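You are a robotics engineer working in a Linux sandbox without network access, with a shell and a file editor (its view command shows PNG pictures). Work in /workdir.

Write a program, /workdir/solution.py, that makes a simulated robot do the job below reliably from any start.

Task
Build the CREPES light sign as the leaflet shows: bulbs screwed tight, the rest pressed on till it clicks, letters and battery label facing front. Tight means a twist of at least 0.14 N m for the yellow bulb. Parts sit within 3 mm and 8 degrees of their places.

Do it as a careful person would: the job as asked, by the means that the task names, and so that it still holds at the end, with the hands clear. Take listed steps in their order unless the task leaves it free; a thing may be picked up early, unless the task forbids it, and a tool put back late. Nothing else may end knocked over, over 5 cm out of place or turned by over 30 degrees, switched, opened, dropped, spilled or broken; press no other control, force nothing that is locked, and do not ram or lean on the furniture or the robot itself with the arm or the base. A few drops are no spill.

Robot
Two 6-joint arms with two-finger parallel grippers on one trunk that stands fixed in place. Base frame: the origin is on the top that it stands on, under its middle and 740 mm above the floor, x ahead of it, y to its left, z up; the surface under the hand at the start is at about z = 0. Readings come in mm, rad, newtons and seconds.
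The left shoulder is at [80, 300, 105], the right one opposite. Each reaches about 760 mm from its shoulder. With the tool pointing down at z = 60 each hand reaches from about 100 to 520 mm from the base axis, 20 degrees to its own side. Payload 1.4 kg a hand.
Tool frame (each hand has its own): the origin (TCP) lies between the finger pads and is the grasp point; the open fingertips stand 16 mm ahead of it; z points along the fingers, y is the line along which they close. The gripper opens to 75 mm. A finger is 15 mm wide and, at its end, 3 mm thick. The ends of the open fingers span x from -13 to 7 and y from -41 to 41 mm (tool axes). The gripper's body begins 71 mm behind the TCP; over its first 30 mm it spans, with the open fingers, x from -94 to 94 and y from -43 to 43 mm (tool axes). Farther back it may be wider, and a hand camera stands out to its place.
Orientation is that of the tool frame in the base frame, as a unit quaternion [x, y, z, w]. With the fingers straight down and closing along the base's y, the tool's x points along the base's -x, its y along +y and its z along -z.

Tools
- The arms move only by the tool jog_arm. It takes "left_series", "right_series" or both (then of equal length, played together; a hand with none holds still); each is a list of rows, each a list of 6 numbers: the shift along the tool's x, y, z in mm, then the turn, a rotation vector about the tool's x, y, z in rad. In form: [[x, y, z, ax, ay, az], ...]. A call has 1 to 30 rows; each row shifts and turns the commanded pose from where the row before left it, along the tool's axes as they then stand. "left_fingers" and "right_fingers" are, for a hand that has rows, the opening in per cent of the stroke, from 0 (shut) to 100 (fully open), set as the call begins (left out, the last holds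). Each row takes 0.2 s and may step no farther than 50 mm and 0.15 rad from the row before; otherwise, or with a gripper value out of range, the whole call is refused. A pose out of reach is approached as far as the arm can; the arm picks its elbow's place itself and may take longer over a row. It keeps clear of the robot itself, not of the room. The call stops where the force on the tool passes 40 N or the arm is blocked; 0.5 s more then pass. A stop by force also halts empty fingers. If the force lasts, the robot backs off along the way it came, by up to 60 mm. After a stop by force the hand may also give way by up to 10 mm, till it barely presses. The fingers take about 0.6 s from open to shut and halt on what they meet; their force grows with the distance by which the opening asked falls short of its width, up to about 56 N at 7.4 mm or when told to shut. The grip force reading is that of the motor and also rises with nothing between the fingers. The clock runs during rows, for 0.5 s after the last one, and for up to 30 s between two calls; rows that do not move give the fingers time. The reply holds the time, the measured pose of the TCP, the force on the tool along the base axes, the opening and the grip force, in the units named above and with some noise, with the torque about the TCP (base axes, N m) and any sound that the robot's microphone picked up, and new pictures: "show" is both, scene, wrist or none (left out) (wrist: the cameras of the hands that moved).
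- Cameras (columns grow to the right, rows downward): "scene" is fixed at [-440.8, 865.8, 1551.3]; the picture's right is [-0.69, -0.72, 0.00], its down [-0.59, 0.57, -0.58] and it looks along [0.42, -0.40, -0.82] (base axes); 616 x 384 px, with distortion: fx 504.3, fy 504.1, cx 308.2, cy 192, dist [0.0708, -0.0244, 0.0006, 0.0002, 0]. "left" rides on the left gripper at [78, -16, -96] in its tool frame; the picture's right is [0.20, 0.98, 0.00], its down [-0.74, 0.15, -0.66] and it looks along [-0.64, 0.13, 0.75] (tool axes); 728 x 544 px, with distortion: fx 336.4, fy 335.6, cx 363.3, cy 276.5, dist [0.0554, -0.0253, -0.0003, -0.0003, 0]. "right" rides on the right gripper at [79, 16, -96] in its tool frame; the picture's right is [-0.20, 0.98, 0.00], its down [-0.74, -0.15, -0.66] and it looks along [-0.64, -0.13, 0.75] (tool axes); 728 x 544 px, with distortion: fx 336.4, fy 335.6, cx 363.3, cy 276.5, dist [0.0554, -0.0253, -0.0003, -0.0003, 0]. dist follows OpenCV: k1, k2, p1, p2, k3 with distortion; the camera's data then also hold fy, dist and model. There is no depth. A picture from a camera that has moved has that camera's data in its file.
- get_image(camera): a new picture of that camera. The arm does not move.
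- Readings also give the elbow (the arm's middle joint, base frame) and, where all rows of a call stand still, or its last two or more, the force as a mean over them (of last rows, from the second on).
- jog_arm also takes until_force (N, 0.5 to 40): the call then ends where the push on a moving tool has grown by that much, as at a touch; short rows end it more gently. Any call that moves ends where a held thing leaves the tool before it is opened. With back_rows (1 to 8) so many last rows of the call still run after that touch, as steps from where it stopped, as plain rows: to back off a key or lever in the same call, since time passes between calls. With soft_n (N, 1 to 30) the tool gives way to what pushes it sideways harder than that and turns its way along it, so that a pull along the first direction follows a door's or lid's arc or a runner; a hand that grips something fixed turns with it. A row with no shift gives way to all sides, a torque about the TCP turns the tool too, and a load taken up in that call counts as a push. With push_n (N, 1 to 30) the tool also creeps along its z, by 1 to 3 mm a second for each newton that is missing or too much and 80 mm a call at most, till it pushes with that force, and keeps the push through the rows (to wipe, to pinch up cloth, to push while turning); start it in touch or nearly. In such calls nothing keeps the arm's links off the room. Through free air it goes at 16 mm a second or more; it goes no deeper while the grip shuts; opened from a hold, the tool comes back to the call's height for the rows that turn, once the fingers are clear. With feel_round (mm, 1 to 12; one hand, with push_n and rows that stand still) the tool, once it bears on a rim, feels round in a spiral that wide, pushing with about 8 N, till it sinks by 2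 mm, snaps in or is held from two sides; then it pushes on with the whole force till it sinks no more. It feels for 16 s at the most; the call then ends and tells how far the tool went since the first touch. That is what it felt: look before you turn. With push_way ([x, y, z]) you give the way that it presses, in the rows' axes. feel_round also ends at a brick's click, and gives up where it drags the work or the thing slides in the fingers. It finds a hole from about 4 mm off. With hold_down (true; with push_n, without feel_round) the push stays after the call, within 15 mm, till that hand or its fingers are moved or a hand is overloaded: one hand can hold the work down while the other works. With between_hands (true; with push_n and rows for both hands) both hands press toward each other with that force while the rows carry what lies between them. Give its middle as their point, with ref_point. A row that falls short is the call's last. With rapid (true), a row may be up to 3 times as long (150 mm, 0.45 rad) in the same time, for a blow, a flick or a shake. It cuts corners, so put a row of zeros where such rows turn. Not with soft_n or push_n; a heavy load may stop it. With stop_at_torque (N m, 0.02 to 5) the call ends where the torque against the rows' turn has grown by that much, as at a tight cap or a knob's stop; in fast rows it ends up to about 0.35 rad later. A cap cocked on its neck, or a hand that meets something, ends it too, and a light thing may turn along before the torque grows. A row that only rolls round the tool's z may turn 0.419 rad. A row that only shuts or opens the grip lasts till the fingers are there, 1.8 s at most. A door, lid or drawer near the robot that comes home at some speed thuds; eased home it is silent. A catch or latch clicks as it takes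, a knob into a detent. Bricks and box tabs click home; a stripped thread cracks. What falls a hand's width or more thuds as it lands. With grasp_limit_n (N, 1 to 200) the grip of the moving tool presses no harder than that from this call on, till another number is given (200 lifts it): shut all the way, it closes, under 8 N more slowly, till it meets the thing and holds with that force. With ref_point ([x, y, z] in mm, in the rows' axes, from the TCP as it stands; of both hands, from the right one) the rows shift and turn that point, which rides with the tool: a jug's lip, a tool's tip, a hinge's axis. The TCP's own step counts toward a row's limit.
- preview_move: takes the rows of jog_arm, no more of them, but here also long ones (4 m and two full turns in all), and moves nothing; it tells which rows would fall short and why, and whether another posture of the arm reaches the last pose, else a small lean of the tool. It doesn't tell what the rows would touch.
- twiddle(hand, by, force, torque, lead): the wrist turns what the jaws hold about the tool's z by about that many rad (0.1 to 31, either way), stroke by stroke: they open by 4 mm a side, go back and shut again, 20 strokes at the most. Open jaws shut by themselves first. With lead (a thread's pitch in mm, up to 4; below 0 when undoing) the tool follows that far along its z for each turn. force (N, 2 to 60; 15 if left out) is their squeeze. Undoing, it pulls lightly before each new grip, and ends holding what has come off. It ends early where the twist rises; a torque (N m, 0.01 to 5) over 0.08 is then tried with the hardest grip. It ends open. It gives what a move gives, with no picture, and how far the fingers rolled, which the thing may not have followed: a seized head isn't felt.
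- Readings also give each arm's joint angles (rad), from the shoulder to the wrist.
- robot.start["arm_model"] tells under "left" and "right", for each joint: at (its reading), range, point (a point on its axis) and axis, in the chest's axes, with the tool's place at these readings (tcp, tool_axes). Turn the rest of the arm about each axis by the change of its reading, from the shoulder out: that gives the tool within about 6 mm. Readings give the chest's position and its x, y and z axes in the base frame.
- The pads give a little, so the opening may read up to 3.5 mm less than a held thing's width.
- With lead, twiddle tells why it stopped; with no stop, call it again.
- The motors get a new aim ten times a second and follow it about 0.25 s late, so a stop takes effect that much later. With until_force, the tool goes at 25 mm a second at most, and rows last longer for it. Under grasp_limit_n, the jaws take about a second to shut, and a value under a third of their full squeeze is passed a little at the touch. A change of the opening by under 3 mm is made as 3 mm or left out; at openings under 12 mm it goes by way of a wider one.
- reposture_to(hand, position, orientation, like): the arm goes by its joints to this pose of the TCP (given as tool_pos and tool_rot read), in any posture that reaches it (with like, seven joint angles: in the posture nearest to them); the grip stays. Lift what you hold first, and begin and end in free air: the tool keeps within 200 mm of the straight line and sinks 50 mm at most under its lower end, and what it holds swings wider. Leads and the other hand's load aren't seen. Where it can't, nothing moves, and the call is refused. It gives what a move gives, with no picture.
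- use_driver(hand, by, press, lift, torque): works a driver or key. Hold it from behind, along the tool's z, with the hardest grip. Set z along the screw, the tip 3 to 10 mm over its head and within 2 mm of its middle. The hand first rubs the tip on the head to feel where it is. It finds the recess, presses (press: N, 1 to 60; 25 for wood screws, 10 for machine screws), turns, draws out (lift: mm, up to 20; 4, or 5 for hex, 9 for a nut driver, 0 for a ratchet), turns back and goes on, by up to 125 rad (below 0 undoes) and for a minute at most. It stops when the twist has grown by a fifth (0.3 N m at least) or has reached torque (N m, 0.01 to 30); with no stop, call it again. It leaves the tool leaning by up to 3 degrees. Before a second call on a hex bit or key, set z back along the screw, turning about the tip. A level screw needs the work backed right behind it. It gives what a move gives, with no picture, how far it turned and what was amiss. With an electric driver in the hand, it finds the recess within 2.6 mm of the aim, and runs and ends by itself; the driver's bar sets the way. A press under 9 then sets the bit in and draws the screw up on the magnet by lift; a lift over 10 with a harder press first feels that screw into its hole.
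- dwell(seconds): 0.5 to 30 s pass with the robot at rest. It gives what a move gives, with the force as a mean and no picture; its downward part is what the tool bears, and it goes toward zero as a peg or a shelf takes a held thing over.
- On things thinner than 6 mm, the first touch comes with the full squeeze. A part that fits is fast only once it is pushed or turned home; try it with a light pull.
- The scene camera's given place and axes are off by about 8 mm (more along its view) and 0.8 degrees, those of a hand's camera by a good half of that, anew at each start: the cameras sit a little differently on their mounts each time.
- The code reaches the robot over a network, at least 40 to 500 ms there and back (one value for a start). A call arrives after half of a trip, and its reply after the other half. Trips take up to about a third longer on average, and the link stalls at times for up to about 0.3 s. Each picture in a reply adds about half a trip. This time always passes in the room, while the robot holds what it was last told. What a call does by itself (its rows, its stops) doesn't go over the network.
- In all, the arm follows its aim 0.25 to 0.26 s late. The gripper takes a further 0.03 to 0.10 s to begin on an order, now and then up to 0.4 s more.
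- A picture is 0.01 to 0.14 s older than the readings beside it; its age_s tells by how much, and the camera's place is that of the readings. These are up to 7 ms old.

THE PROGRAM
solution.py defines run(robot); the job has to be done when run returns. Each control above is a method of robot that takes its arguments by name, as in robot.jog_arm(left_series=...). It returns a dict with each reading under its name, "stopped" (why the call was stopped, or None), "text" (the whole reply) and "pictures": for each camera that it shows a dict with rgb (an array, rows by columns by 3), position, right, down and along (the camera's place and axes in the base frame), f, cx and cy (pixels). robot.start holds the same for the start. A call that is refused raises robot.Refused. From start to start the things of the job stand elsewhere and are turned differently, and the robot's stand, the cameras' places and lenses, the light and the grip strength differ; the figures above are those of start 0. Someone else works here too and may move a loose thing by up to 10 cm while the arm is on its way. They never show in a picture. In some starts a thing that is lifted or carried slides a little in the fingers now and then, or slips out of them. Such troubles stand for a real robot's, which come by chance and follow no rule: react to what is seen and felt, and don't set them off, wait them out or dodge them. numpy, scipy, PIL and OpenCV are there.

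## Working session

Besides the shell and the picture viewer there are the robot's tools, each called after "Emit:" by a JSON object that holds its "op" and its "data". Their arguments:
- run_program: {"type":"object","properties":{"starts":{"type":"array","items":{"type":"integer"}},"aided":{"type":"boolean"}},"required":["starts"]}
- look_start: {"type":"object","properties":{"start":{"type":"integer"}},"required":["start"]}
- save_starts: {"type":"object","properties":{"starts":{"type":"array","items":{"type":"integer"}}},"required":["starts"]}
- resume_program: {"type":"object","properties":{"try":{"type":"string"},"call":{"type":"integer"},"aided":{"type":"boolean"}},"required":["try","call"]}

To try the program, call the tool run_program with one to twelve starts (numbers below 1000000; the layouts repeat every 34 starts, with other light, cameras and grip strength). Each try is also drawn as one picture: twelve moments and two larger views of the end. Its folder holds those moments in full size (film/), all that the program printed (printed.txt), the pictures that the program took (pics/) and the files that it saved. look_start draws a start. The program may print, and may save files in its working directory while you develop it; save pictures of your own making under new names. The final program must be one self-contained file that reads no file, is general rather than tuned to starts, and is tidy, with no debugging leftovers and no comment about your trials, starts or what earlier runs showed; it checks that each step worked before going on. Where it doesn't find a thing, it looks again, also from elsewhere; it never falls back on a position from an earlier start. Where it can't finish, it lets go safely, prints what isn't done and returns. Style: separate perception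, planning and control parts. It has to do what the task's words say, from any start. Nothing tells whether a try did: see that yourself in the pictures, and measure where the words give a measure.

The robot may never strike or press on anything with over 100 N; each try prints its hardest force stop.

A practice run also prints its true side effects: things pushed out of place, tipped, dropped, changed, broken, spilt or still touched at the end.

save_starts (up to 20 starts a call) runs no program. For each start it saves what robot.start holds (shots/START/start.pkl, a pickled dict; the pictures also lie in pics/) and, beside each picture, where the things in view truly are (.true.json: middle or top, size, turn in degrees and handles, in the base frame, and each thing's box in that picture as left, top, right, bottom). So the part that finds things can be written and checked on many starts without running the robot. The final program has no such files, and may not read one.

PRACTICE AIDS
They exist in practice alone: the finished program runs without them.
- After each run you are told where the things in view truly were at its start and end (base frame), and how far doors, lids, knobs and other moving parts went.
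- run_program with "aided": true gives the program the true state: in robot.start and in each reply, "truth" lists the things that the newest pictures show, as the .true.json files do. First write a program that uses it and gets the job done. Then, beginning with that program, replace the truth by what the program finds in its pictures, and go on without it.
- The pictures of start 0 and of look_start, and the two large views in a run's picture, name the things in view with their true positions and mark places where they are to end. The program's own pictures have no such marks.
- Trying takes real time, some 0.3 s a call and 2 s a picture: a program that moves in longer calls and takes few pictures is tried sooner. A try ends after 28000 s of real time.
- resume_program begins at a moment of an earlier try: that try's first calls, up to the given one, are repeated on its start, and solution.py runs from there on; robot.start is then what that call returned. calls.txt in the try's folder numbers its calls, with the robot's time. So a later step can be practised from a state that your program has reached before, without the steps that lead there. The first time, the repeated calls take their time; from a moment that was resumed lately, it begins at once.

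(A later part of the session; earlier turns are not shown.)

Emit:
{"op": "run_program", "data": {"starts": [0,13,10,5,3,1,2,19,22,28], "aided": true}}

```text
start 0: the program ran to its end; ended at 184 s after 62 calls; force stops 0; side effects: none; picture: runs/008_start0/film.png
truly, at the start (base frame, mm): sign base middle [206.0, 38.0, 37.0], turned -84.0 degrees; yellow bulb middle [428.0, -90.0, 37.0], turned -88.0 degrees; yellow bulb middle [504.0, -87.0, 37.0], turned -88.0 degrees; yellow bulb middle [431.0, -166.0, 37.0], turned -88.0 degrees; yellow bulb middle [507.0, -163.0, 37.0], turned -88.0 degrees; dimmer knob middle [271.0, -280.0, 11.0], turned 136.0 degrees; battery pack middle [304.0, -379.0, 14.0], turned -81.0 degrees; letter c block middle [502.0, 217.0, 13.0], turned -159.0 degrees; letter r block middle [403.0, 273.0, 13.0], turned -168.0 degrees; letter e block middle [172.0, 409.0, 13.0], turned 118.0 degrees; letter p block middle [672.0, 334.0, 13.0], turned -146.0 degrees; letter e block middle [236.0, 532.0, 13.0], turned 40.0 degrees; letter s block middle [427.0, 468.0, 13.0], turned 88.0 degrees; bulb block middle [468.0, -126.0, 11.0], turned -88.0 degrees; sugar box middle [707.0, -420.0, 27.0], turned -95.0 degrees; leaflet middle [672.0, 29.0, 133.0], turned -88.0 degrees
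truly, at the end (base frame, mm): sign base middle [206.0, 38.0, 37.0], turned -84.0 degrees; yellow bulb middle [214.0, -85.0, 48.0], turned -139.0 degrees; yellow bulb middle [504.0, -87.0, 37.0], turned -88.0 degrees; yellow bulb middle [431.0, -166.0, 37.0], turned -88.0 degrees; yellow bulb middle [507.0, -163.0, 37.0], turned -88.0 degrees; dimmer knob middle [271.0, -280.0, 11.0], turned 136.0 degrees; battery pack middle [304.0, -379.0, 14.0], turned -81.0 degrees; letter c block middle [502.0, 217.0, 13.0], turned -159.0 degrees; letter r block middle [403.0, 273.0, 13.0], turned -168.0 degrees; letter e block middle [172.0, 409.0, 13.0], turned 118.0 degrees; letter p block middle [672.0, 334.0, 13.0], turned -146.0 degrees; letter e block middle [236.0, 532.0, 13.0], turned 40.0 degrees; letter s block middle [427.0, 468.0, 13.0], turned 88.0 degrees; bulb block middle [468.0, -126.0, 11.0], turned -88.0 degrees
0, 12)] tq [0.02, 0.22, -0.04] F [-8.0, -1.3, 17.6] gf 18.5 gap 37.8 lag [ 3.7  0.7 -7.1 -0.1  1.3 -0.1] t 108.7
turn -4.363324108915265
first [([172.0, -72.0, 81.0], -84.0, 3)] tq [-0.04, 0.19, 0.0] F [-0.4, -1.1, 7.1] gf 17.5 gap 37.6 lag [ 8.4 -6.6 -5.9  2.4  3.1 -0.5] t 117.3
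open [([197.0, -93.0, 58.0], 135.0, 125)] tq [0.01, 0.07, 0.02] F [-0.3, 0.1, -0.1] gf 0.0 gap 54.6 lag [ 0.5 -1.1 -2.   0.6  0.4 -0.2] t 118.6
stroke 220 0.2233790923729526
   [42 133s] stopped in row 11 (right hand): the held thing left the tool; the commanded pose is now the measured one
stroke 0 stopped in row 11 (right hand): the held thing left the tool; the commanded pose is now the measured one [] tq [0.02, 0.02, 0.05] F [1.4, 0.8, 0.9] gf 0.0 gap 0.0 lag [-0.  0.  0.  0.  0.  0.] t 133.2
loose [] tq [0.0, 0.02, -0.02] F [-0.5, -0.5, 0.6] gf 0.0 gap 54.6 lag [ 0.1  0.5  0.4  0.  -0.  -0.1] t 134.6
shut [] tq [0.0, 0.0, -0.02] F [0.5, 0.3, 0.2] gf 0.0 gap 0.0 lag [ 0.   0.  -0.  -0.  -0.1 -0.1] t 140.9
force 8 [] tq [0.0, -0.03, 0.01] F [-0.2, -1.2, -0.7] gf 0.1 gap 0.0 lag [-0.2  0.  -0.3 -0.1 -0.2 -0.3] t 144.3
loose [] tq [0.01, 0.02, 0.0] F [-0.9, -0.1, -0.2] gf 0.1 gap 55.0 lag [-0.8  0.5 -0.3 -0.  -0.3 -0.2] t 145.9
shut [] tq [0.0, 0.02, -0.02] F [1.4, 0.7, -0.4] gf 29.7 gap 0.0 lag [-0.3  0.4  0.6  0.1  0.1  0. ] t 152.2
force 15 [] tq [0.01, -0.04, 0.02] F [-0.7, -2.3, 0.0] gf 29.2 gap 0.0 lag [ 0.2  0.4 -0.1  0.  -0.2 -0.2] t 155.6
loose [] tq [0.01, 0.03, -0.01] F [-0.6, 0.1, -0.1] gf 0.0 gap 55.2 lag [-0.   0.4 -0.2 -0.1 -0.1  0. ] t 157.0
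shut [] tq [0.0, -0.01, 0.01] F [-0.4, 0.0, 0.1] gf 43.0 gap 0.0 lag [-0.2  0.4  0.3  0.  -0.   0. ] t 162.6
force 25 [] tq [0.01, 0.03, 0.06] F [-0.9, -1.0, -0.2] gf 42.7 gap 0.0 lag [-0.6  0.9  0.2 -0.1  0.1 -0.5] t 165.9
loose [] tq [-0.04, 0.0, 0.02] F [0.0, -0.4, 0.4] gf 0.0 gap 55.2 lag [-0.3  0.9  0.3  0.1  0.1 -0. ] t 167.2
shut [] tq [-0.02, 0.01, 0.02] F [0.6, -0.6, 0.0] gf 3.2 gap 0.0 lag [-0.2  0.4  0.5  0.1 -0.1  0.1] t 171.9
force 40 [] tq [0.0, -0.01, 0.02] F [-1.3, -2.1, -0.5] gf 4.0 gap 0.0 lag [-0.4  0.4  0.6 -0.2 -0.  -0.3] t 175.2
loose [] tq [-0.03, -0.05, -0.02] F [-0.2, 0.9, -0.7] gf 0.0 gap 55.4 lag [-0.1 -0.   0.6  0.  -0.  -0.2] t 176.7
shut [] tq [-0.05, 0.03, 0.01] F [-0.4, -0.3, -0.8] gf 38.2 gap 0.0 lag [ 0.1 -0.4  0.7  0.1 -0.1 -0. ] t 180.2
force 200 [] tq [-0.01, 0.0, -0.03] F [-1.0, -1.4, -1.0] gf 37.9 gap 0.0 lag [-0.5  0.4  0.4 -0.1 -0.1 -0.4] t 183.5
real 419.64230585098267 cpu 8.610531787

start 13: the program ran to its end; ended at 164 s after 58 calls; force stops 0; side effects: sign bulb is still touched; picture: runs/008_start13/film.png
truly, at the start (base frame, mm): sign base middle [412.0, 0.0, 37.0], turned -90.0 degrees; yellow bulb middle [406.0, -286.0, 37.0], turned -103.0 degrees; yellow bulb middle [480.0, -304.0, 37.0], turned -103.0 degrees; yellow bulb middle [389.0, -360.0, 37.0], turned -103.0 degrees; yellow bulb middle [463.0, -378.0, 37.0], turned -103.0 degrees; dimmer knob middle [433.0, -470.0, 11.0], turned -72.0 degrees; battery pack middle [561.0, -120.0, 14.0], turned -5.0 degrees; letter c block middle [548.0, 410.0, 13.0], turned -108.0 degrees; letter r block middle [476.0, 276.0, 13.0], turned -144.0 degrees; letter e block middle [206.0, 420.0, 13.0], turned -28.0 degrees; letter p block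 middle [295.0, 247.0, 13.0], turned 167.0 degrees; letter e block middle [258.0, 320.0, 13.0], turned -96.0 degrees; letter s block middle [257.0, 51.0, 13.0], turned -119.0 degrees; bulb block middle [434.0, -332.0, 11.0], turned -103.0 degrees; leaflet middle [717.0, 14.0, 133.0], turned -88.0 degrees; coffee jar middle [757.0, 520.0, 82.0], turned -96.0 degrees
truly, at the end (base frame, mm): sign base middle [413.0, 1.0, 37.0], turned -90.0 degrees; yellow bulb middle [406.0, -286.0, 37.0], turned -103.0 degrees; yellow bulb middle [480.0, -304.0, 37.0], turned -103.0 degrees; yellow bulb middle [373.0, 37.0, 71.0], turned 2.0 degrees; yellow bulb middle [463.0, -378.0, 37.0], turned -103.0 degrees; dimmer knob middle [433.0, -470.0, 11.0], turned -72.0 degrees; battery pack middle [561.0, -120.0, 14.0], turned -5.0 degrees; letter c block middle [548.0, 410.0, 13.0], turned -108.0 degrees; letter r block middle [476.0, 276.0, 13.0], turned -144.0 degrees; letter e block middle [206.0, 420.0, 13.0], turned -28.0 degrees; letter p block middle [295.0, 247.0, 13.0], turned 167.0 degrees; letter e block middle [258.0, 320.0, 13.0], turned -96.0 degrees; letter s block middle [257.0, 51.0, 13.0], turned -119.0 degrees; leaflet middle [717.0, 14.0, 133.0], turned -88.0 degrees; bulb block middle [434.0, -332.0, 11.0], turned -103.0 degrees
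ew by the amount asked; the commanded pose is now the measured one
stroke 0 stopped in row 8 (right hand): the torque grew by the amount asked; the commanded pose is now the measured one [([373.0, 37.0, 74.0], -103.0, 0)] tq [0.11, 0.03, -0.03] F [1.8, 2.4, 2.6] gf 13.8 gap 37.8 lag [0. 0. 0. 0. 0. 0.] t 117.9
loose [([373.0, 37.0, 74.0], -103.0, 0)] tq [0.0, -0.01, -0.02] F [1.9, 2.3, 0.5] gf 0.1 gap 54.6 lag [ 1.4  1.2  1.2 -0.3  0.3 -0.3] t 119.3
shut [([373.0, 37.0, 74.0], -102.0, 0)] tq [-0.04, 0.01, -0.03] F [0.7, 2.7, 0.7] gf 7.5 gap 38.4 lag [ 1.4 -2.  -1.   0.3  0.1 -0.5] t 123.9
force 8 [([373.0, 37.0, 73.0], -153.0, 0)] tq [0.03, 0.14, 0.02] F [-0.2, -3.7, 0.3] gf 7.3 gap 38.4 lag [ 0.3 -0.4 -0.4  0.1  0.2 -1.2] t 127.4
loose [([373.0, 37.0, 73.0], -154.0, 0)] tq [-0.01, 0.0, 0.0] F [-1.5, -3.6, -0.4] gf 0.0 gap 55.2 lag [ 1.  -0.2 -1.3 -0.   0.3 -0.8] t 128.8
shut [([373.0, 37.0, 73.0], -153.0, 0)] tq [-0.11, 0.03, -0.03] F [0.8, 2.7, 2.2] gf 9.6 gap 39.0 lag [ 1.3 -1.5 -1.5  0.2  0.2 -0.5] t 133.1
force 15 [([373.0, 37.0, 73.0], 156.0, 0)] tq [-0.03, 0.06, -0.02] F [0.8, 2.7, 2.9] gf 15.0 gap 38.7 lag [ 0.6 -0.7 -0.8  0.1  0.1 -0.8] t 137.0
loose [([373.0, 37.0, 73.0], 156.0, 0)] tq [0.01, -0.01, 0.02] F [-1.6, -3.5, -0.3] gf 0.1 gap 54.9 lag [ 1.3 -0.2 -0.3 -0.1  0.5 -0.8] t 138.4
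shut [([373.0, 37.0, 73.0], 156.0, 0)] tq [-0.2, 0.14, -0.05] F [1.6, 2.0, 1.5] gf 25.4 gap 38.1 lag [ 0.9 -1.3 -1.1  0.3  0.3 -0.6] t 142.8
force 25 [([373.0, 37.0, 72.0], 105.0, 0)] tq [0.0, -0.1, 0.05] F [-1.9, -3.5, 0.8] gf 25.5 gap 38.1 lag [ 1.3 -0.3 -0.1 -0.1  0.2 -0.9] t 146.2
loose [([373.0, 37.0, 72.0], 105.0, 0)] tq [0.04, 0.01, 0.0] F [-2.0, -2.6, -1.0] gf 0.1 gap 55.2 lag [ 0.8 -0.7 -1.  -0.1  0.2 -0.7] t 147.4
shut [([373.0, 37.0, 72.0], 105.0, 0)] tq [-0.12, 0.15, -0.04] F [2.9, 3.3, 0.2] gf 36.3 gap 37.5 lag [-0.  -0.4  0.6  0.1  0.1 -0.7] t 151.3
force 40 [([373.0, 37.0, 72.0], 53.0, 0)] tq [0.06, 0.14, 0.05] F [-1.9, -2.7, 0.8] gf 36.7 gap 37.5 lag [ 0.4  1.   1.4 -0.2 -0.2 -0.7] t 154.8
loose [([373.0, 37.0, 72.0], 53.0, 0)] tq [0.01, 0.01, 0.02] F [-1.9, -2.6, -0.8] gf 0.1 gap 54.6 lag [ 1.3  1.2  0.4 -0.2  0.  -0.6] t 156.2
shut [([373.0, 37.0, 72.0], 53.0, 0)] tq [-0.07, -0.03, -0.05] F [0.5, 1.0, 1.3] gf 53.3 gap 38.1 lag [ 1.  -1.6  0.5  0.1  0.3 -0.4] t 160.2
force 200 [([373.0, 37.0, 71.0], 2.0, 0)] tq [0.0, 0.04, 0.08] F [-1.7, -2.7, -0.5] gf 52.5 gap 38.1 lag [-0.7  1.   0.5 -0.1 -0.3 -0.9] t 163.6
real 408.72279834747314 cpu 8.372971058

start 10: the program ran to its end; ended at 251 s after 87 calls; force stops 0; side effects: none; picture: runs/008_start10/film.png
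truly, at the start (base frame, mm): sign base middle [322.0, -9.0, 37.0], turned -43.0 degrees; yellow bulb middle [439.0, -250.0, 37.0], turned -101.0 degrees; yellow bulb middle [514.0, -265.0, 37.0], turned -101.0 degrees; yellow bulb middle [425.0, -325.0, 37.0], turned -101.0 degrees; yellow bulb middle [499.0, -340.0, 37.0], turned -101.0 degrees; dimmer knob middle [504.0, -422.0, 11.0], turned 40.0 degrees; battery pack middle [317.0, -302.0, 14.0], turned -166.0 degrees; letter c block middle [334.0, 420.0, 13.0], turned 100.0 degrees; letter r block middle [454.0, 479.0, 13.0], turned -6.0 degrees; letter e block middle [599.0, 338.0, 13.0], turned -91.0 degrees; letter p block middle [213.0, 265.0, 13.0], turned -106.0 degrees; letter e block middle [386.0, 324.0, 13.0], turned -66.0 degrees; letter s block middle [213.0, 536.0, 13.0], turned 21.0 degrees; bulb block middle [469.0, -295.0, 11.0], turned -101.0 degrees; sugar box middle [707.0, -470.0, 27.0], turned -95.0 degrees; leaflet middle [667.0, -5.0, 133.0], turned -93.0 degrees
truly, at the end (base frame, mm): sign base middle [322.0, -9.0, 37.0], turned -43.0 degrees; yellow bulb middle [439.0, -250.0, 37.0], turned -101.0 degrees; yellow bulb middle [514.0, -265.0, 37.0], turned -101.0 degrees; yellow bulb middle [425.0, -325.0, 37.0], turned -101.0 degrees; yellow bulb middle [499.0, -340.0, 37.0], turned -101.0 degrees; dimmer knob middle [504.0, -422.0, 11.0], turned 40.0 degrees; battery pack middle [425.0, -160.0, 68.0], turned -42.0 degrees; letter c block middle [334.0, 420.0, 13.0], turned 100.0 degrees; letter r block middle [284.0, 88.0, 107.0], turned -43.0 degrees; letter e block middle [599.0, 338.0, 13.0], turned -91.0 degrees; letter p block middle [213.0, 265.0, 13.0], turned -106.0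 degrees; letter e block middle [386.0, 324.0, 13.0], turned -66.0 degrees; letter s block middle [213.0, 536.0, 13.0], turned 21.0 degrees; bulb block middle [469.0, -295.0, 11.0], turned -101.0 degrees; leaflet middle [667.0, -5.0, 133.0], turned -93.0 degrees
144.4
push 8 {} item [ 1.478 -1.323  4.432  0.056 -0.144 -0.063] F [0.5, 1.7, 7.1] gap 27.7 t 146.6
push 13 {} item [ 1.316 -1.516  2.786  0.202 -0.211  0.047] F [-1.7, 1.6, 11.4] gap 27.7 t 148.6
   [49 151s] heard: snap
push 18 {} item [ 1.283 -1.467 -3.069  0.345 -0.28   0.051] F [-1.9, 1.2, 16.2] gap 27.7 t 150.7
push 1 {} item [ 1.455 -1.087 -1.185  0.053 -0.144 -0.063] F [-1.8, 0.0, 0.1] gap 27.7 t 152.5
held 0.74 61 [-1.8 -0.8 -1.4  3.3 -7.   0.3]
base 0.6 271 [ 1.675 -1.317 -1.096 -0.27  -0.144 -0.277]
seen item [-9.544  4.275  1.587  3.55   6.783  0.098] F [-1.8, 0.0, 0.1] gap 27.7 t 152.5
plan R [('left', array([340., 580.,   0.])), ('left', array([270.,  87.,  62.]))]
sight R 0.76 219 [-3.07 -1.95 -2.14  0.01 -0.01 -0.01]
setback the R is not where it was thought to be
plan R [('left', array([329., 622.,  16.])), ('left', array([460., 120.,   0.])), ('left', array([270.,  87.,  62.]))]
sight R 0.56 195 [-0.23 -0.84 -2.34  0.01 -0.   -0.  ]
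held 0.58 188 [ 1.8  0.3 -1.  -0.2 -1.   0.6]
put [-0.37  1.06 -0.91  0.01 -0.01 -0.  ]
plan R [('left', array([460., 120.,   0.])), ('left', array([270.,  87.,  62.]))]
sight R 0.87 211 [ 2.37 -0.26  1.11  0.01 -0.    0.  ]
held 0.83 176 [ 1.2  0.5  1.4  1.2  0.5 -0.6]
put [-0.12  3.06 -1.05  0.01  0.   -0.01]
plan R [('left', array([270.,  87.,  62.]))]
sight R 0.6 147 [ 2.42 -6.27  3.3  -0.02 -0.   -0.  ]
setback the R was not gripped
plan R [('left', array([270.,  87.,  62.]))]
sight R 0.65 171 [-3.29  4.34 -4.67  0.01 -0.    0.  ]
held 0.61 118 [-1.1  0.5  1.   0.4 -0.1 -0.1]
base 0.91 645 [ 0.483 -1.059 -0.006 -0.298 -0.393 -0.337]
align item [-0.724  1.493 17.343  0.237  0.519  0.511] F [1.7, -0.5, -0.2] gap 19.8 t 225.1
held 0.69 135 [-0.5  0.2  0.8  0.2  0.3  0.1]
base 0.92 639 [-0.046 -0.049 -0.373 -0.226 -0.155  0.008]
align item [ 0.111  0.006 14.162 -0.028  0.337 -0.226] F [1.4, -1.0, 0.5] gap 19.8 t 227.4
down item [ 0.444  0.118  2.446 -0.079 -0.166 -0.272] F [1.8, -1.6, 0.1] gap 19.8 t 229.2
   [84 247s] the left tool went since the first touch: [0.5, 1.0, 0.1]
push 24 {'feel_round': 3} item [-0.012  1.797 -0.093 -0.473 -0.28   0.237] F [-0.9, -0.2, 4.4] gap 19.8 t 246.7
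push 1 {} item [ 0.085  2.022  0.156 -0.405 -0.126  0.132] F [-1.6, 1.3, 1.5] gap 19.8 t 248.6
held 0.66 141 [-0.2  0.1  0.3  0.1  0.2  0.1]
base 0.93 630 [-0.511  1.445 -0.896 -0.124  0.06   0.263]
seen item [ 0.563  0.578  0.39  -0.513 -0.093 -0.196] F [-1.6, 1.3, 1.5] gap 19.8 t 248.6
real 643.1732356548309 cpu 19.789600673

start 5: the program ran to its end; ended at 92 s after 24 calls; force stops 0; side effects: none; picture: runs/008_start5/film.png
truly, at the start (base frame, mm): sign base middle [387.0, -21.0, 37.0], turned -88.0 degrees; yellow bulb middle [434.0, -277.0, 37.0], turned -91.0 degrees; yellow bulb middle [510.0, -279.0, 37.0], turned -91.0 degrees; yellow bulb middle [433.0, -353.0, 37.0], turned -91.0 degrees; yellow bulb middle [509.0, -355.0, 37.0], turned -91.0 degrees; dimmer knob middle [264.0, -197.0, 11.0], turned 10.0 degrees; battery pack middle [342.0, -417.0, 14.0], turned -12.0 degrees; letter c block middle [357.0, 432.0, 13.0], turned 77.0 degrees; letter r block middle [456.0, 394.0, 13.0], turned 172.0 degrees; letter e block middle [489.0, 272.0, 13.0], turned -174.0 degrees; letter p block middle [670.0, 409.0, 13.0], turned 31.0 degrees; letter e block middle [215.0, 93.0, 13.0], turned -91.0 degrees; letter s block middle [402.0, 268.0, 13.0], turned 40.0 degrees; bulb block middle [471.0, -316.0, 11.0], turned -91.0 degrees; leaflet middle [658.0, -27.0, 133.0], turned -89.0 degrees; lid middle [707.0, 520.0, 154.0], turned -96.0 degrees
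truly, at the end (base frame, mm): sign base middle [387.0, -21.0, 37.0], turned -88.0 degrees; yellow bulb middle [434.0, -277.0, 37.0], turned -91.0 degrees; yellow bulb middle [510.0, -279.0, 37.0], turned -91.0 degrees; yellow bulb middle [433.0, -353.0, 37.0], turned -91.0 degrees; yellow bulb middle [509.0, -355.0, 37.0], turned -91.0 degrees; dimmer knob middle [264.0, -197.0, 11.0], turned 10.0 degrees; battery pack middle [342.0, -417.0, 14.0], turned -12.0 degrees; letter c block middle [357.0, 432.0, 13.0], turned 77.0 degrees; letter r block middle [456.0, 394.0, 13.0], turned 172.0 degrees; letter e block middle [489.0, 272.0, 13.0], turned -174.0 degrees; letter p block middle [594.0, 403.0, 13.0], turned -6.0 degrees; letter e block middle [215.0, 93.0, 13.0], turned -91.0 degrees; letter s block middle [402.0, 268.0, 13.0], turned 40.0 degrees; coffee jar middle [707.0, 520.0, 82.0], turned -96.0 degrees; lid middle [707.0, 520.0, 154.0], turned -96.0 degrees; bulb block middle [471.0, -316.0, 11.0], turned -91.0 degrees
Sat Dec 26 18:20:49 2026
no free way for the left arm
survey 44.5 0.38949613056710447 0.23088235294117648
base left 0.51 553 [31.759 12.868  0.773  5.887 -3.024 -2.249]
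base left 0.87 876 [-10.43   -5.828  23.383  -3.737   0.545   0.823]
base left 0.78 987 [ 1.438 -5.209  5.393 -0.471 -0.064  0.657]
base right 0.77 952 [-0.665  8.814 -0.78  -1.886  2.556 -2.396]
base right 0.81 1030 [-4.022 -1.604  1.594  0.664  0.313  0.359]
base right 0.88 819 [-0.474 -0.326 -2.369  0.011 -0.197  0.279]
gauge [-0.548 -2.574  0.     0.     0.     0.637]
drag P 29.999999999999996 [684.334 382.247  20.448]
[([670.0, 409.0, 13.0], 31.0, 94)]
[([677.0, 410.0, 13.0], 33.0, 94)] [-1.6, -1.1, 3.2] [4.821 1.106 1.024]
[([597.0, 404.0, 13.0], -3.0, 94)] [2.2, 0.6, 3.5] [11.315  2.226  8.896]
[([594.0, 403.0, 13.0], -6.0, 94)]
real 225.3144781589508 cpu 7.518251808

start 3: the program ran to its end; ended at 90 s after 24 calls; force stops 0; side effects: none; picture: runs/008_start3/film.png
truly, at the start (base frame, mm): sign base middle [370.0, -95.0, 37.0], turned -139.0 degrees; yellow bulb middle [429.0, -340.0, 37.0], turned -89.0 degrees; yellow bulb middle [505.0, -339.0, 37.0], turned -89.0 degrees; yellow bulb middle [430.0, -416.0, 37.0], turned -89.0 degrees; yellow bulb middle [506.0, -415.0, 37.0], turned -89.0 degrees; dimmer knob middle [504.0, -515.0, 11.0], turned -27.0 degrees; battery pack middle [685.0, -337.0, 14.0], turned -11.0 degrees; letter c block middle [590.0, 386.0, 13.0], turned 160.0 degrees; letter r block middle [399.0, 214.0, 13.0], turned 108.0 degrees; letter e block middle [514.0, 216.0, 13.0], turned -18.0 degrees; letter p block middle [587.0, 211.0, 13.0], turned -65.0 degrees; letter e block middle [271.0, 237.0, 13.0], turned -133.0 degrees; letter s block middle [493.0, 363.0, 13.0], turned -12.0 degrees; bulb block middle [468.0, -377.0, 11.0], turned -89.0 degrees; leaflet middle [711.0, -50.0, 133.0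], turned -90.0 degrees; lid middle [757.0, 470.0, 154.0], turned -96.0 degrees
truly, at the end (base frame, mm): sign base middle [370.0, -95.0, 37.0], turned -139.0 degrees; yellow bulb middle [429.0, -340.0, 37.0], turned -89.0 degrees; yellow bulb middle [505.0, -339.0, 37.0], turned -89.0 degrees; yellow bulb middle [430.0, -416.0, 37.0], turned -89.0 degrees; yellow bulb middle [506.0, -415.0, 37.0], turned -89.0 degrees; dimmer knob middle [504.0, -515.0, 11.0], turned -27.0 degrees; battery pack middle [609.0, -341.0, 14.0], turned -57.0 degrees; letter c block middle [590.0, 386.0, 13.0], turned 160.0 degrees; letter r block middle [399.0, 214.0, 13.0], turned 108.0 degrees; letter e block middle [514.0, 216.0, 13.0], turned -18.0 degrees; letter p block middle [587.0, 211.0, 13.0], turned -65.0 degrees; letter e block middle [271.0, 237.0, 13.0], turned -133.0 degrees; letter s block middle [493.0, 363.0, 13.0], turned -12.0 degrees; bulb block middle [468.0, -377.0, 11.0], turned -89.0 degrees; sugar box middle [757.0, -570.0, 27.0], turned -95.0 degrees; leaflet middle [711.0, -50.0, 133.0], turned -90.0 degrees
Sat Dec 26 18:19:45 2026
no free way for the left arm
survey 48.0 0.38571418326638773 0.22941176470588234
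base left 0.77 1003 [ -8.049 -12.476 -13.586  -2.643  -1.085   0.962]
base left 0.78 889 [-0.061 -0.604  1.798 -0.22   0.052  0.013]
base left 0.79 939 [-0.358  1.761  3.888  0.652  0.189  0.162]
base right 0.84 730 [10.143 -1.86  -1.77  -0.995 -0.065 -1.769]
base right 0.77 709 [-2.369 -2.949  0.981  0.505  0.719  0.109]
base right 0.7 768 [ 1.461  0.218 -1.478 -0.051 -0.569 -0.14 ]
gauge [ 9.462  0.252  0.     0.     0.    -1.17 ]
drag battery 29.999999999999996 [ 682.697 -372.654   28.727]
[([685.0, -337.0, 14.0], -11.0, 90)]
[([689.0, -337.0, 14.0], -9.0, 90)] [2.3, -1.1, 4.8] [ 3.207 -0.243 -0.259]
[([610.0, -341.0, 14.0], -56.0, 90)] [2.9, -1.0, 1.3] [11.878 -2.458  8.098]
[([609.0, -341.0, 14.0], -57.0, 90)]
real 252.7976417541504 cpu 7.197038369

start 1: the program ran to its end; ended at 104 s after 26 calls; force stops 0; side effects: none; picture: runs/008_start1/film.png
truly, at the start (base frame, mm): sign base middle [473.0, -41.0, 37.0], turned -84.0 degrees; yellow bulb middle [463.0, -310.0, 37.0], turned -86.0 degrees; yellow bulb middle [539.0, -304.0, 37.0], turned -86.0 degrees; yellow bulb middle [469.0, -386.0, 37.0], turned -86.0 degrees; yellow bulb middle [545.0, -380.0, 37.0], turned -86.0 degrees; dimmer knob middle [627.0, -308.0, 11.0], turned 133.0 degrees; battery pack middle [312.0, -462.0, 14.0], turned -2.0 degrees; letter c block middle [174.0, 379.0, 13.0], turned 117.0 degrees; letter r block middle [313.0, 222.0, 13.0], turned 44.0 degrees; letter e block middle [443.0, 463.0, 13.0], turned -141.0 degrees; letter p block middle [573.0, 266.0, 13.0], turned -5.0 degrees; letter e block middle [691.0, 345.0, 13.0], turned -27.0 degrees; letter s block middle [260.0, 21.0, 13.0], turned -41.0 degrees; bulb block middle [504.0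, -345.0, 11.0], turned -86.0 degrees; lid middle [757.0, 520.0, 154.0], turned -96.0 degrees; coffee jar middle [757.0, 520.0, 82.0], turned -96.0 degrees
truly, at the end (base frame, mm): sign base middle [473.0, -41.0, 37.0], turned -84.0 degrees; yellow bulb middle [463.0, -310.0, 37.0], turned -86.0 degrees; yellow bulb middle [539.0, -304.0, 37.0], turned -86.0 degrees; yellow bulb middle [469.0, -386.0, 37.0], turned -86.0 degrees; yellow bulb middle [545.0, -380.0, 37.0], turned -86.0 degrees; dimmer knob middle [627.0, -308.0, 11.0], turned 133.0 degrees; battery pack middle [312.0, -462.0, 14.0], turned -2.0 degrees; letter c block middle [174.0, 379.0, 13.0], turned 117.0 degrees; letter r block middle [313.0, 222.0, 13.0], turned 44.0 degrees; letter e block middle [443.0, 463.0, 13.0], turned -141.0 degrees; letter p block middle [538.0, 259.0, 13.0], turned 15.0 degrees; letter e block middle [600.0, 338.0, 13.0], turned -45.0 degrees; letter s block middle [260.0, 21.0, 13.0], turned -41.0 degrees; coffee jar middle [757.0, 520.0, 82.0], turned -96.0 degrees; lid middle [757.0, 520.0, 154.0], turned -96.0 degrees; bulb block middle [504.0, -345.0, 11.0], turned -86.0 degrees
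Sat Dec 26 18:21:57 2026
survey 57.7 0.33834399705180196 0.16911764705882354
base left 0.7 732 [ 1.668 -7.357 -4.321 -0.881 -0.201 -2.823]
base left 0.89 829 [-0.32   2.538  3.424  0.503 -0.699  0.176]
base left 0.81 984 [-0.265  1.115  2.042  0.24   0.043 -0.045]
base right 0.77 1065 [  8.834 -10.873 -13.527  -2.003  -1.293   2.626]
base right 0.83 912 [-1.274 -1.464  1.171  0.37  -0.312  0.121]
base right 0.76 736 [-0.754 -0.239 -0.465 -0.276  0.233  0.105]
gauge [9.705 4.939 0.    0.    0.    0.13 ]
drag E 29.999999999999996 [683.146 318.39   20.448]
[([443.0, 463.0, 13.0], -141.0, 94), ([691.0, 345.0, 13.0], -27.0, 94)]
[([443.0, 463.0, 13.0], -141.0, 94), ([699.0, 347.0, 13.0], -27.0, 94)] [-0.4, -0.4, 7.3] [6.559 1.701 4.635]
[([443.0, 463.0, 13.0], -141.0, 94), ([608.0, 339.0, 13.0], -41.0, 94)] [4.1, -0.7, 6.0] [19.339  0.327 14.329]
[([443.0, 463.0, 13.0], -141.0, 94), ([600.0, 338.0, 13.0], -45.0, 94)]
real 231.75602316856384 cpu 7.267837379

start 2: the program ran to its end; ended at 78 s after 21 calls; force stops 1, the hardest at 45 N; side effects: none; picture: runs/008_start2/film.png
truly, at the start (base frame, mm): sign base middle [369.0, 277.0, 37.0], turned -37.0 degrees; yellow bulb middle [323.0, -211.0, 37.0], turned -130.0 degrees; yellow bulb middle [382.0, -259.0, 37.0], turned -130.0 degrees; yellow bulb middle [275.0, -269.0, 37.0], turned -130.0 degrees; yellow bulb middle [333.0, -318.0, 37.0], turned -130.0 degrees; dimmer knob middle [88.0, 65.0, 11.0], turned -123.0 degrees; battery pack middle [185.0, -23.0, 14.0], turned -63.0 degrees; letter c block middle [447.0, 444.0, 13.0], turned 102.0 degrees; letter r block middle [618.0, 340.0, 13.0], turned 92.0 degrees; letter e block middle [716.0, 263.0, 13.0], turned 62.0 degrees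; letter p block middle [592.0, 102.0, 13.0], turned 120.0 degrees; letter e block middle [803.0, 356.0, 13.0], turned 146.0 degrees; letter s block middle [593.0, 546.0, 13.0], turned 96.0 degrees; bulb block middle [328.0, -264.0, 11.0], turned -130.0 degrees; sugar box middle [274.0, -514.0, 27.0], turned -140.0 degrees; leaflet middle [679.0, -30.0, 133.0], turned -135.0 degrees
truly, at the end (base frame, mm): sign base middle [369.0, 277.0, 37.0], turned -37.0 degrees; yellow bulb middle [323.0, -211.0, 37.0], turned -130.0 degrees; yellow bulb middle [382.0, -259.0, 37.0], turned -130.0 degrees; yellow bulb middle [275.0, -269.0, 37.0], turned -130.0 degrees; yellow bulb middle [333.0, -318.0, 37.0], turned -130.0 degrees; dimmer knob middle [88.0, 65.0, 11.0], turned -123.0 degrees; battery pack middle [185.0, -23.0, 14.0], turned -63.0 degrees; letter c block middle [447.0, 444.0, 13.0], turned 102.0 degrees; letter r block middle [618.0, 340.0, 13.0], turned 92.0 degrees; letter e block middle [716.0, 263.0, 13.0], turned 62.0 degrees; letter p block middle [592.0, 102.0, 13.0], turned 120.0 degrees; letter e block middle [803.0, 356.0, 13.0], turned 146.0 degrees; letter s block middle [593.0, 546.0, 13.0], turned 96.0 degrees; leaflet middle [679.0, -30.0, 133.0], turned -135.0 degrees; bulb block middle [328.0, -264.0, 11.0], turned -130.0 degrees
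Sat Dec 26 18:19:43 2026
   [12 50s] stops so far: 1, the hardest at 45 N | stopped in row 7 (right hand): the force on the tool passed its limit at 45 N (the readings are from after the stop); the commanded pose is now the measured one
the right arm was stopped: stopped in row 7 (right hand): the force on the tool passed its limit at 45 N (the readings are from after the stop); the commanded pose is now the measured one
   [13 53s] stops so far: 1, the hardest at 45 N
survey 52.8 0.37487702339877615 0.20147058823529412
   [14 56s] stops so far: 1, the hardest at 45 N
   [15 58s] stops so far: 1, the hardest at 45 N
base left 0.79 664 [-7.64   4.861 -7.182  0.118  1.739  0.287]
   [16 61s] stops so far: 1, the hardest at 45 N
base left 0.69 763 [ 1.238 -1.843 -1.376  0.345  0.241 -0.252]
   [17 64s] stops so far: 1, the hardest at 45 N
base left 0.79 787 [-1.006  0.239  0.466 -0.149 -0.02  -0.16 ]
   [18 67s] stops so far: 1, the hardest at 45 N
   [19 72s] stops so far: 1, the hardest at 45 N
base right 0.71 1024 [  9.541  -1.704 -12.161  -1.742  -1.595   2.648]
   [20 75s] stops so far: 1, the hardest at 45 N
base right 0.7 920 [-2.316  0.183  2.618  0.236 -0.094  0.129]
   [21 78s] stops so far: 1, the hardest at 45 N
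base right 0.7 958 [-0.405 -1.537 -1.623 -0.058  0.322  0.237]
gauge [5.34  0.788 0.    0.    0.    0.871]
real 229.37349009513855 cpu 7.06710146

start 19: the program ran to its end; ended at 69 s after 20 calls; force stops 0; side effects: none; picture: runs/008_start19/film.png
truly, at the start (base frame, mm): sign base middle [194.0, 22.0, 37.0], turned -89.0 degrees; yellow bulb middle [381.0, -164.0, 37.0], turned -123.0 degrees; yellow bulb middle [444.0, -206.0, 37.0], turned -123.0 degrees; yellow bulb middle [339.0, -227.0, 37.0], turned -123.0 degrees; yellow bulb middle [402.0, -269.0, 37.0], turned -123.0 degrees; dimmer knob middle [597.0, -128.0, 11.0], turned 149.0 degrees; battery pack middle [439.0, 118.0, 14.0], turned 145.0 degrees; letter c block middle [306.0, 470.0, 13.0], turned -155.0 degrees; letter r block middle [548.0, 252.0, 13.0], turned 129.0 degrees; letter e block middle [457.0, 474.0, 13.0], turned -166.0 degrees; letter p block middle [134.0, 483.0, 13.0], turned 133.0 degrees; letter e block middle [496.0, 586.0, 13.0], turned -176.0 degrees; letter s block middle [392.0, 609.0, 13.0], turned -13.0 degrees; bulb block middle [391.0, -217.0, 11.0], turned -123.0 degrees; sugar box middle [757.0, -370.0, 27.0], turned -95.0 degrees
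truly, at the end (base frame, mm): sign base middle [194.0, 22.0, 37.0], turned -89.0 degrees; yellow bulb middle [381.0, -164.0, 37.0], turned -123.0 degrees; yellow bulb middle [444.0, -206.0, 37.0], turned -123.0 degrees; yellow bulb middle [339.0, -227.0, 37.0], turned -123.0 degrees; yellow bulb middle [402.0, -269.0, 37.0], turned -123.0 degrees; dimmer knob middle [597.0, -128.0, 11.0], turned 149.0 degrees; battery pack middle [439.0, 118.0, 14.0], turned 145.0 degrees; letter c block middle [306.0, 470.0, 13.0], turned -155.0 degrees; letter r block middle [548.0, 252.0, 13.0], turned 129.0 degrees; letter e block middle [457.0, 474.0, 13.0], turned -166.0 degrees; letter p block middle [134.0, 483.0, 13.0], turned 133.0 degrees; letter e block middle [496.0, 586.0, 13.0], turned -176.0 degrees; letter s block middle [392.0, 609.0, 13.0], turned -13.0 degrees; bulb block middle [391.0, -217.0, 11.0], turned -123.0 degrees
Sat Dec 26 18:19:43 2026
survey 38.7 0.3468487998625617 0.21176470588235294
base left 0.57 664 [15.128 -4.252 10.307  0.269 -1.786 -1.292]
base left 0.84 794 [-1.092  2.516 -1.407  0.542 -0.638  0.291]
base left 0.74 821 [ 1.577  1.24   2.593  0.226 -0.514  0.143]
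base right 0.66 853 [15.345 23.508 -9.163  0.571 -2.126  1.273]
base right 0.76 963 [-1.766 -1.812  1.726  0.069  0.35   0.363]
base right 0.85 800 [ 0.961 -1.65  -1.642 -0.265 -0.043  0.305]
gauge [6.604 0.102 0.    0.    0.    1.827]
real 212.60551524162292 cpu 7.145038759

start 22: the program ran to its end; ended at 77 s after 20 calls; force stops 0; side effects: none; picture: runs/008_start22/film.png
truly, at the start (base frame, mm): sign base middle [362.0, 50.0, 37.0], turned -90.0 degrees; yellow bulb middle [351.0, -245.0, 37.0], turned -75.0 degrees; yellow bulb middle [425.0, -225.0, 37.0], turned -75.0 degrees; yellow bulb middle [371.0, -318.0, 37.0], turned -75.0 degrees; yellow bulb middle [444.0, -299.0, 37.0], turned -75.0 degrees; dimmer knob middle [639.0, -301.0, 11.0], turned -46.0 degrees; battery pack middle [189.0, 38.0, 14.0], turned 151.0 degrees; letter c block middle [473.0, 398.0, 13.0], turned -142.0 degrees; letter r block middle [680.0, 303.0, 13.0], turned 128.0 degrees; letter e block middle [240.0, 532.0, 13.0], turned 59.0 degrees; letter p block middle [566.0, 307.0, 13.0], turned 1.0 degrees; letter e block middle [261.0, 388.0, 13.0], turned 72.0 degrees; letter s block middle [490.0, 6.0, 13.0], turned -68.0 degrees; bulb block middle [398.0, -272.0, 11.0], turned -75.0 degrees; sugar box middle [707.0, -470.0, 27.0], turned -95.0 degrees; leaflet middle [672.0, 6.0, 133.0], turned -92.0 degrees
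truly, at the end (base frame, mm): sign base middle [362.0, 50.0, 37.0], turned -90.0 degrees; yellow bulb middle [351.0, -245.0, 37.0], turned -75.0 degrees; yellow bulb middle [425.0, -225.0, 37.0], turned -75.0 degrees; yellow bulb middle [371.0, -318.0, 37.0], turned -75.0 degrees; yellow bulb middle [444.0, -299.0, 37.0], turned -75.0 degrees; dimmer knob middle [639.0, -301.0, 11.0], turned -46.0 degrees; battery pack middle [189.0, 38.0, 14.0], turned 151.0 degrees; letter c block middle [473.0, 398.0, 13.0], turned -142.0 degrees; letter r block middle [680.0, 303.0, 13.0], turned 128.0 degrees; letter e block middle [240.0, 532.0, 13.0], turned 59.0 degrees; letter p block middle [566.0, 307.0, 13.0], turned 1.0 degrees; letter e block middle [261.0, 388.0, 13.0], turned 72.0 degrees; letter s block middle [490.0, 6.0, 13.0], turned -68.0 degrees; bulb block middle [398.0, -272.0, 11.0], turned -75.0 degrees; leaflet middle [672.0, 6.0, 133.0], turned -92.0 degrees; lid middle [707.0, 570.0, 154.0], turned -96.0 degrees
Sat Dec 26 18:20:51 2026
survey 49.4 0.3479210444216876 0.17794117647058824
base left 0.73 838 [-3.717 -1.956 -8.454 -1.043  0.679 -0.534]
base left 0.89 929 [ 0.559  0.397  1.684 -0.135 -0.075 -0.064]
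base left 0.82 1060 [ 0.845  0.931  1.813  0.315 -0.175 -0.04 ]
base right 0.8 1012 [ 2.589 -4.285 -4.589 -0.347 -0.271  0.688]
base right 0.81 1095 [-1.907  0.009  1.957  0.705 -0.008 -0.045]
base right 0.85 870 [ 0.786  0.345 -0.096 -0.537  0.335 -0.188]
gauge [ 9.424 -0.169  0.     0.     0.    -0.257]
real 198.0687494277954 cpu 7.273991499

start 28: the program ran to its end; ended at 66 s after 19 calls; force stops 0; side effects: none; picture: runs/008_start28/film.png
truly, at the start (base frame, mm): sign base middle [412.0, 150.0, 37.0], turned -90.0 degrees; yellow bulb middle [405.0, -144.0, 37.0], turned -86.0 degrees; yellow bulb middle [481.0, -140.0, 37.0], turned -86.0 degrees; yellow bulb middle [410.0, -220.0, 37.0], turned -86.0 degrees; yellow bulb middle [486.0, -216.0, 37.0], turned -86.0 degrees; dimmer knob middle [568.0, -7.0, 11.0], turned -158.0 degrees; battery pack middle [238.0, -211.0, 14.0], turned -1.0 degrees; letter c block middle [137.0, 486.0, 13.0], turned -87.0 degrees; letter r block middle [547.0, 246.0, 13.0], turned -167.0 degrees; letter e block middle [385.0, 469.0, 13.0], turned 85.0 degrees; letter p block middle [209.0, 126.0, 13.0], turned -61.0 degrees; letter e block middle [426.0, 608.0, 13.0], turned 60.0 degrees; letter s block middle [582.0, 445.0, 13.0], turned -58.0 degrees; bulb block middle [446.0, -180.0, 11.0], turned -86.0 degrees; leaflet middle [717.0, 86.0, 133.0], turned -91.0 degrees; sugar box middle [757.0, -370.0, 27.0], turned -95.0 degrees
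truly, at the end (base frame, mm): sign base middle [412.0, 150.0, 37.0], turned -90.0 degrees; yellow bulb middle [405.0, -144.0, 37.0], turned -86.0 degrees; yellow bulb middle [410.0, -220.0, 37.0], turned -86.0 degrees; dimmer knob middle [568.0, -7.0, 11.0], turned -158.0 degrees; battery pack middle [238.0, -211.0, 14.0], turned -1.0 degrees; letter c block middle [137.0, 486.0, 13.0], turned -87.0 degrees; letter r block middle [547.0, 246.0, 13.0], turned -167.0 degrees; letter e block middle [385.0, 469.0, 13.0], turned 85.0 degrees; letter p block middle [209.0, 126.0, 13.0], turned -61.0 degrees; letter e block middle [426.0, 608.0, 13.0], turned 60.0 degrees; letter s block middle [582.0, 445.0, 13.0], turned -58.0 degrees; bulb block middle [446.0, -180.0, 11.0], turned -86.0 degrees; leaflet middle [717.0, 86.0, 133.0], turned -91.0 degrees
Sat Dec 26 18:19:44 2026
no free way for the left arm
survey 39.4 0.38949613056710447 0.23088235294117648
base left 0.77 930 [-1.911  3.664 -0.466  0.273 -0.219  0.962]
base left 0.86 838 [-0.943 -0.912 -1.744 -0.388  0.578  0.076]
base left 0.8 939 [ 2.275  2.297  2.872  0.602 -0.624  0.203]
base right 0.8 1018 [ 8.352  4.075 -9.062 -0.371 -1.743  3.782]
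base right 0.72 1014 [-3.253 -2.038  2.755  0.83   0.272  0.419]
base right 0.87 847 [ 1.869 -2.908 -2.293 -0.829 -0.086  0.344]
gauge [ 6.979 -1.293  0.     0.     0.     1.444]
real 211.02059245109558 cpu 7.289022009
```

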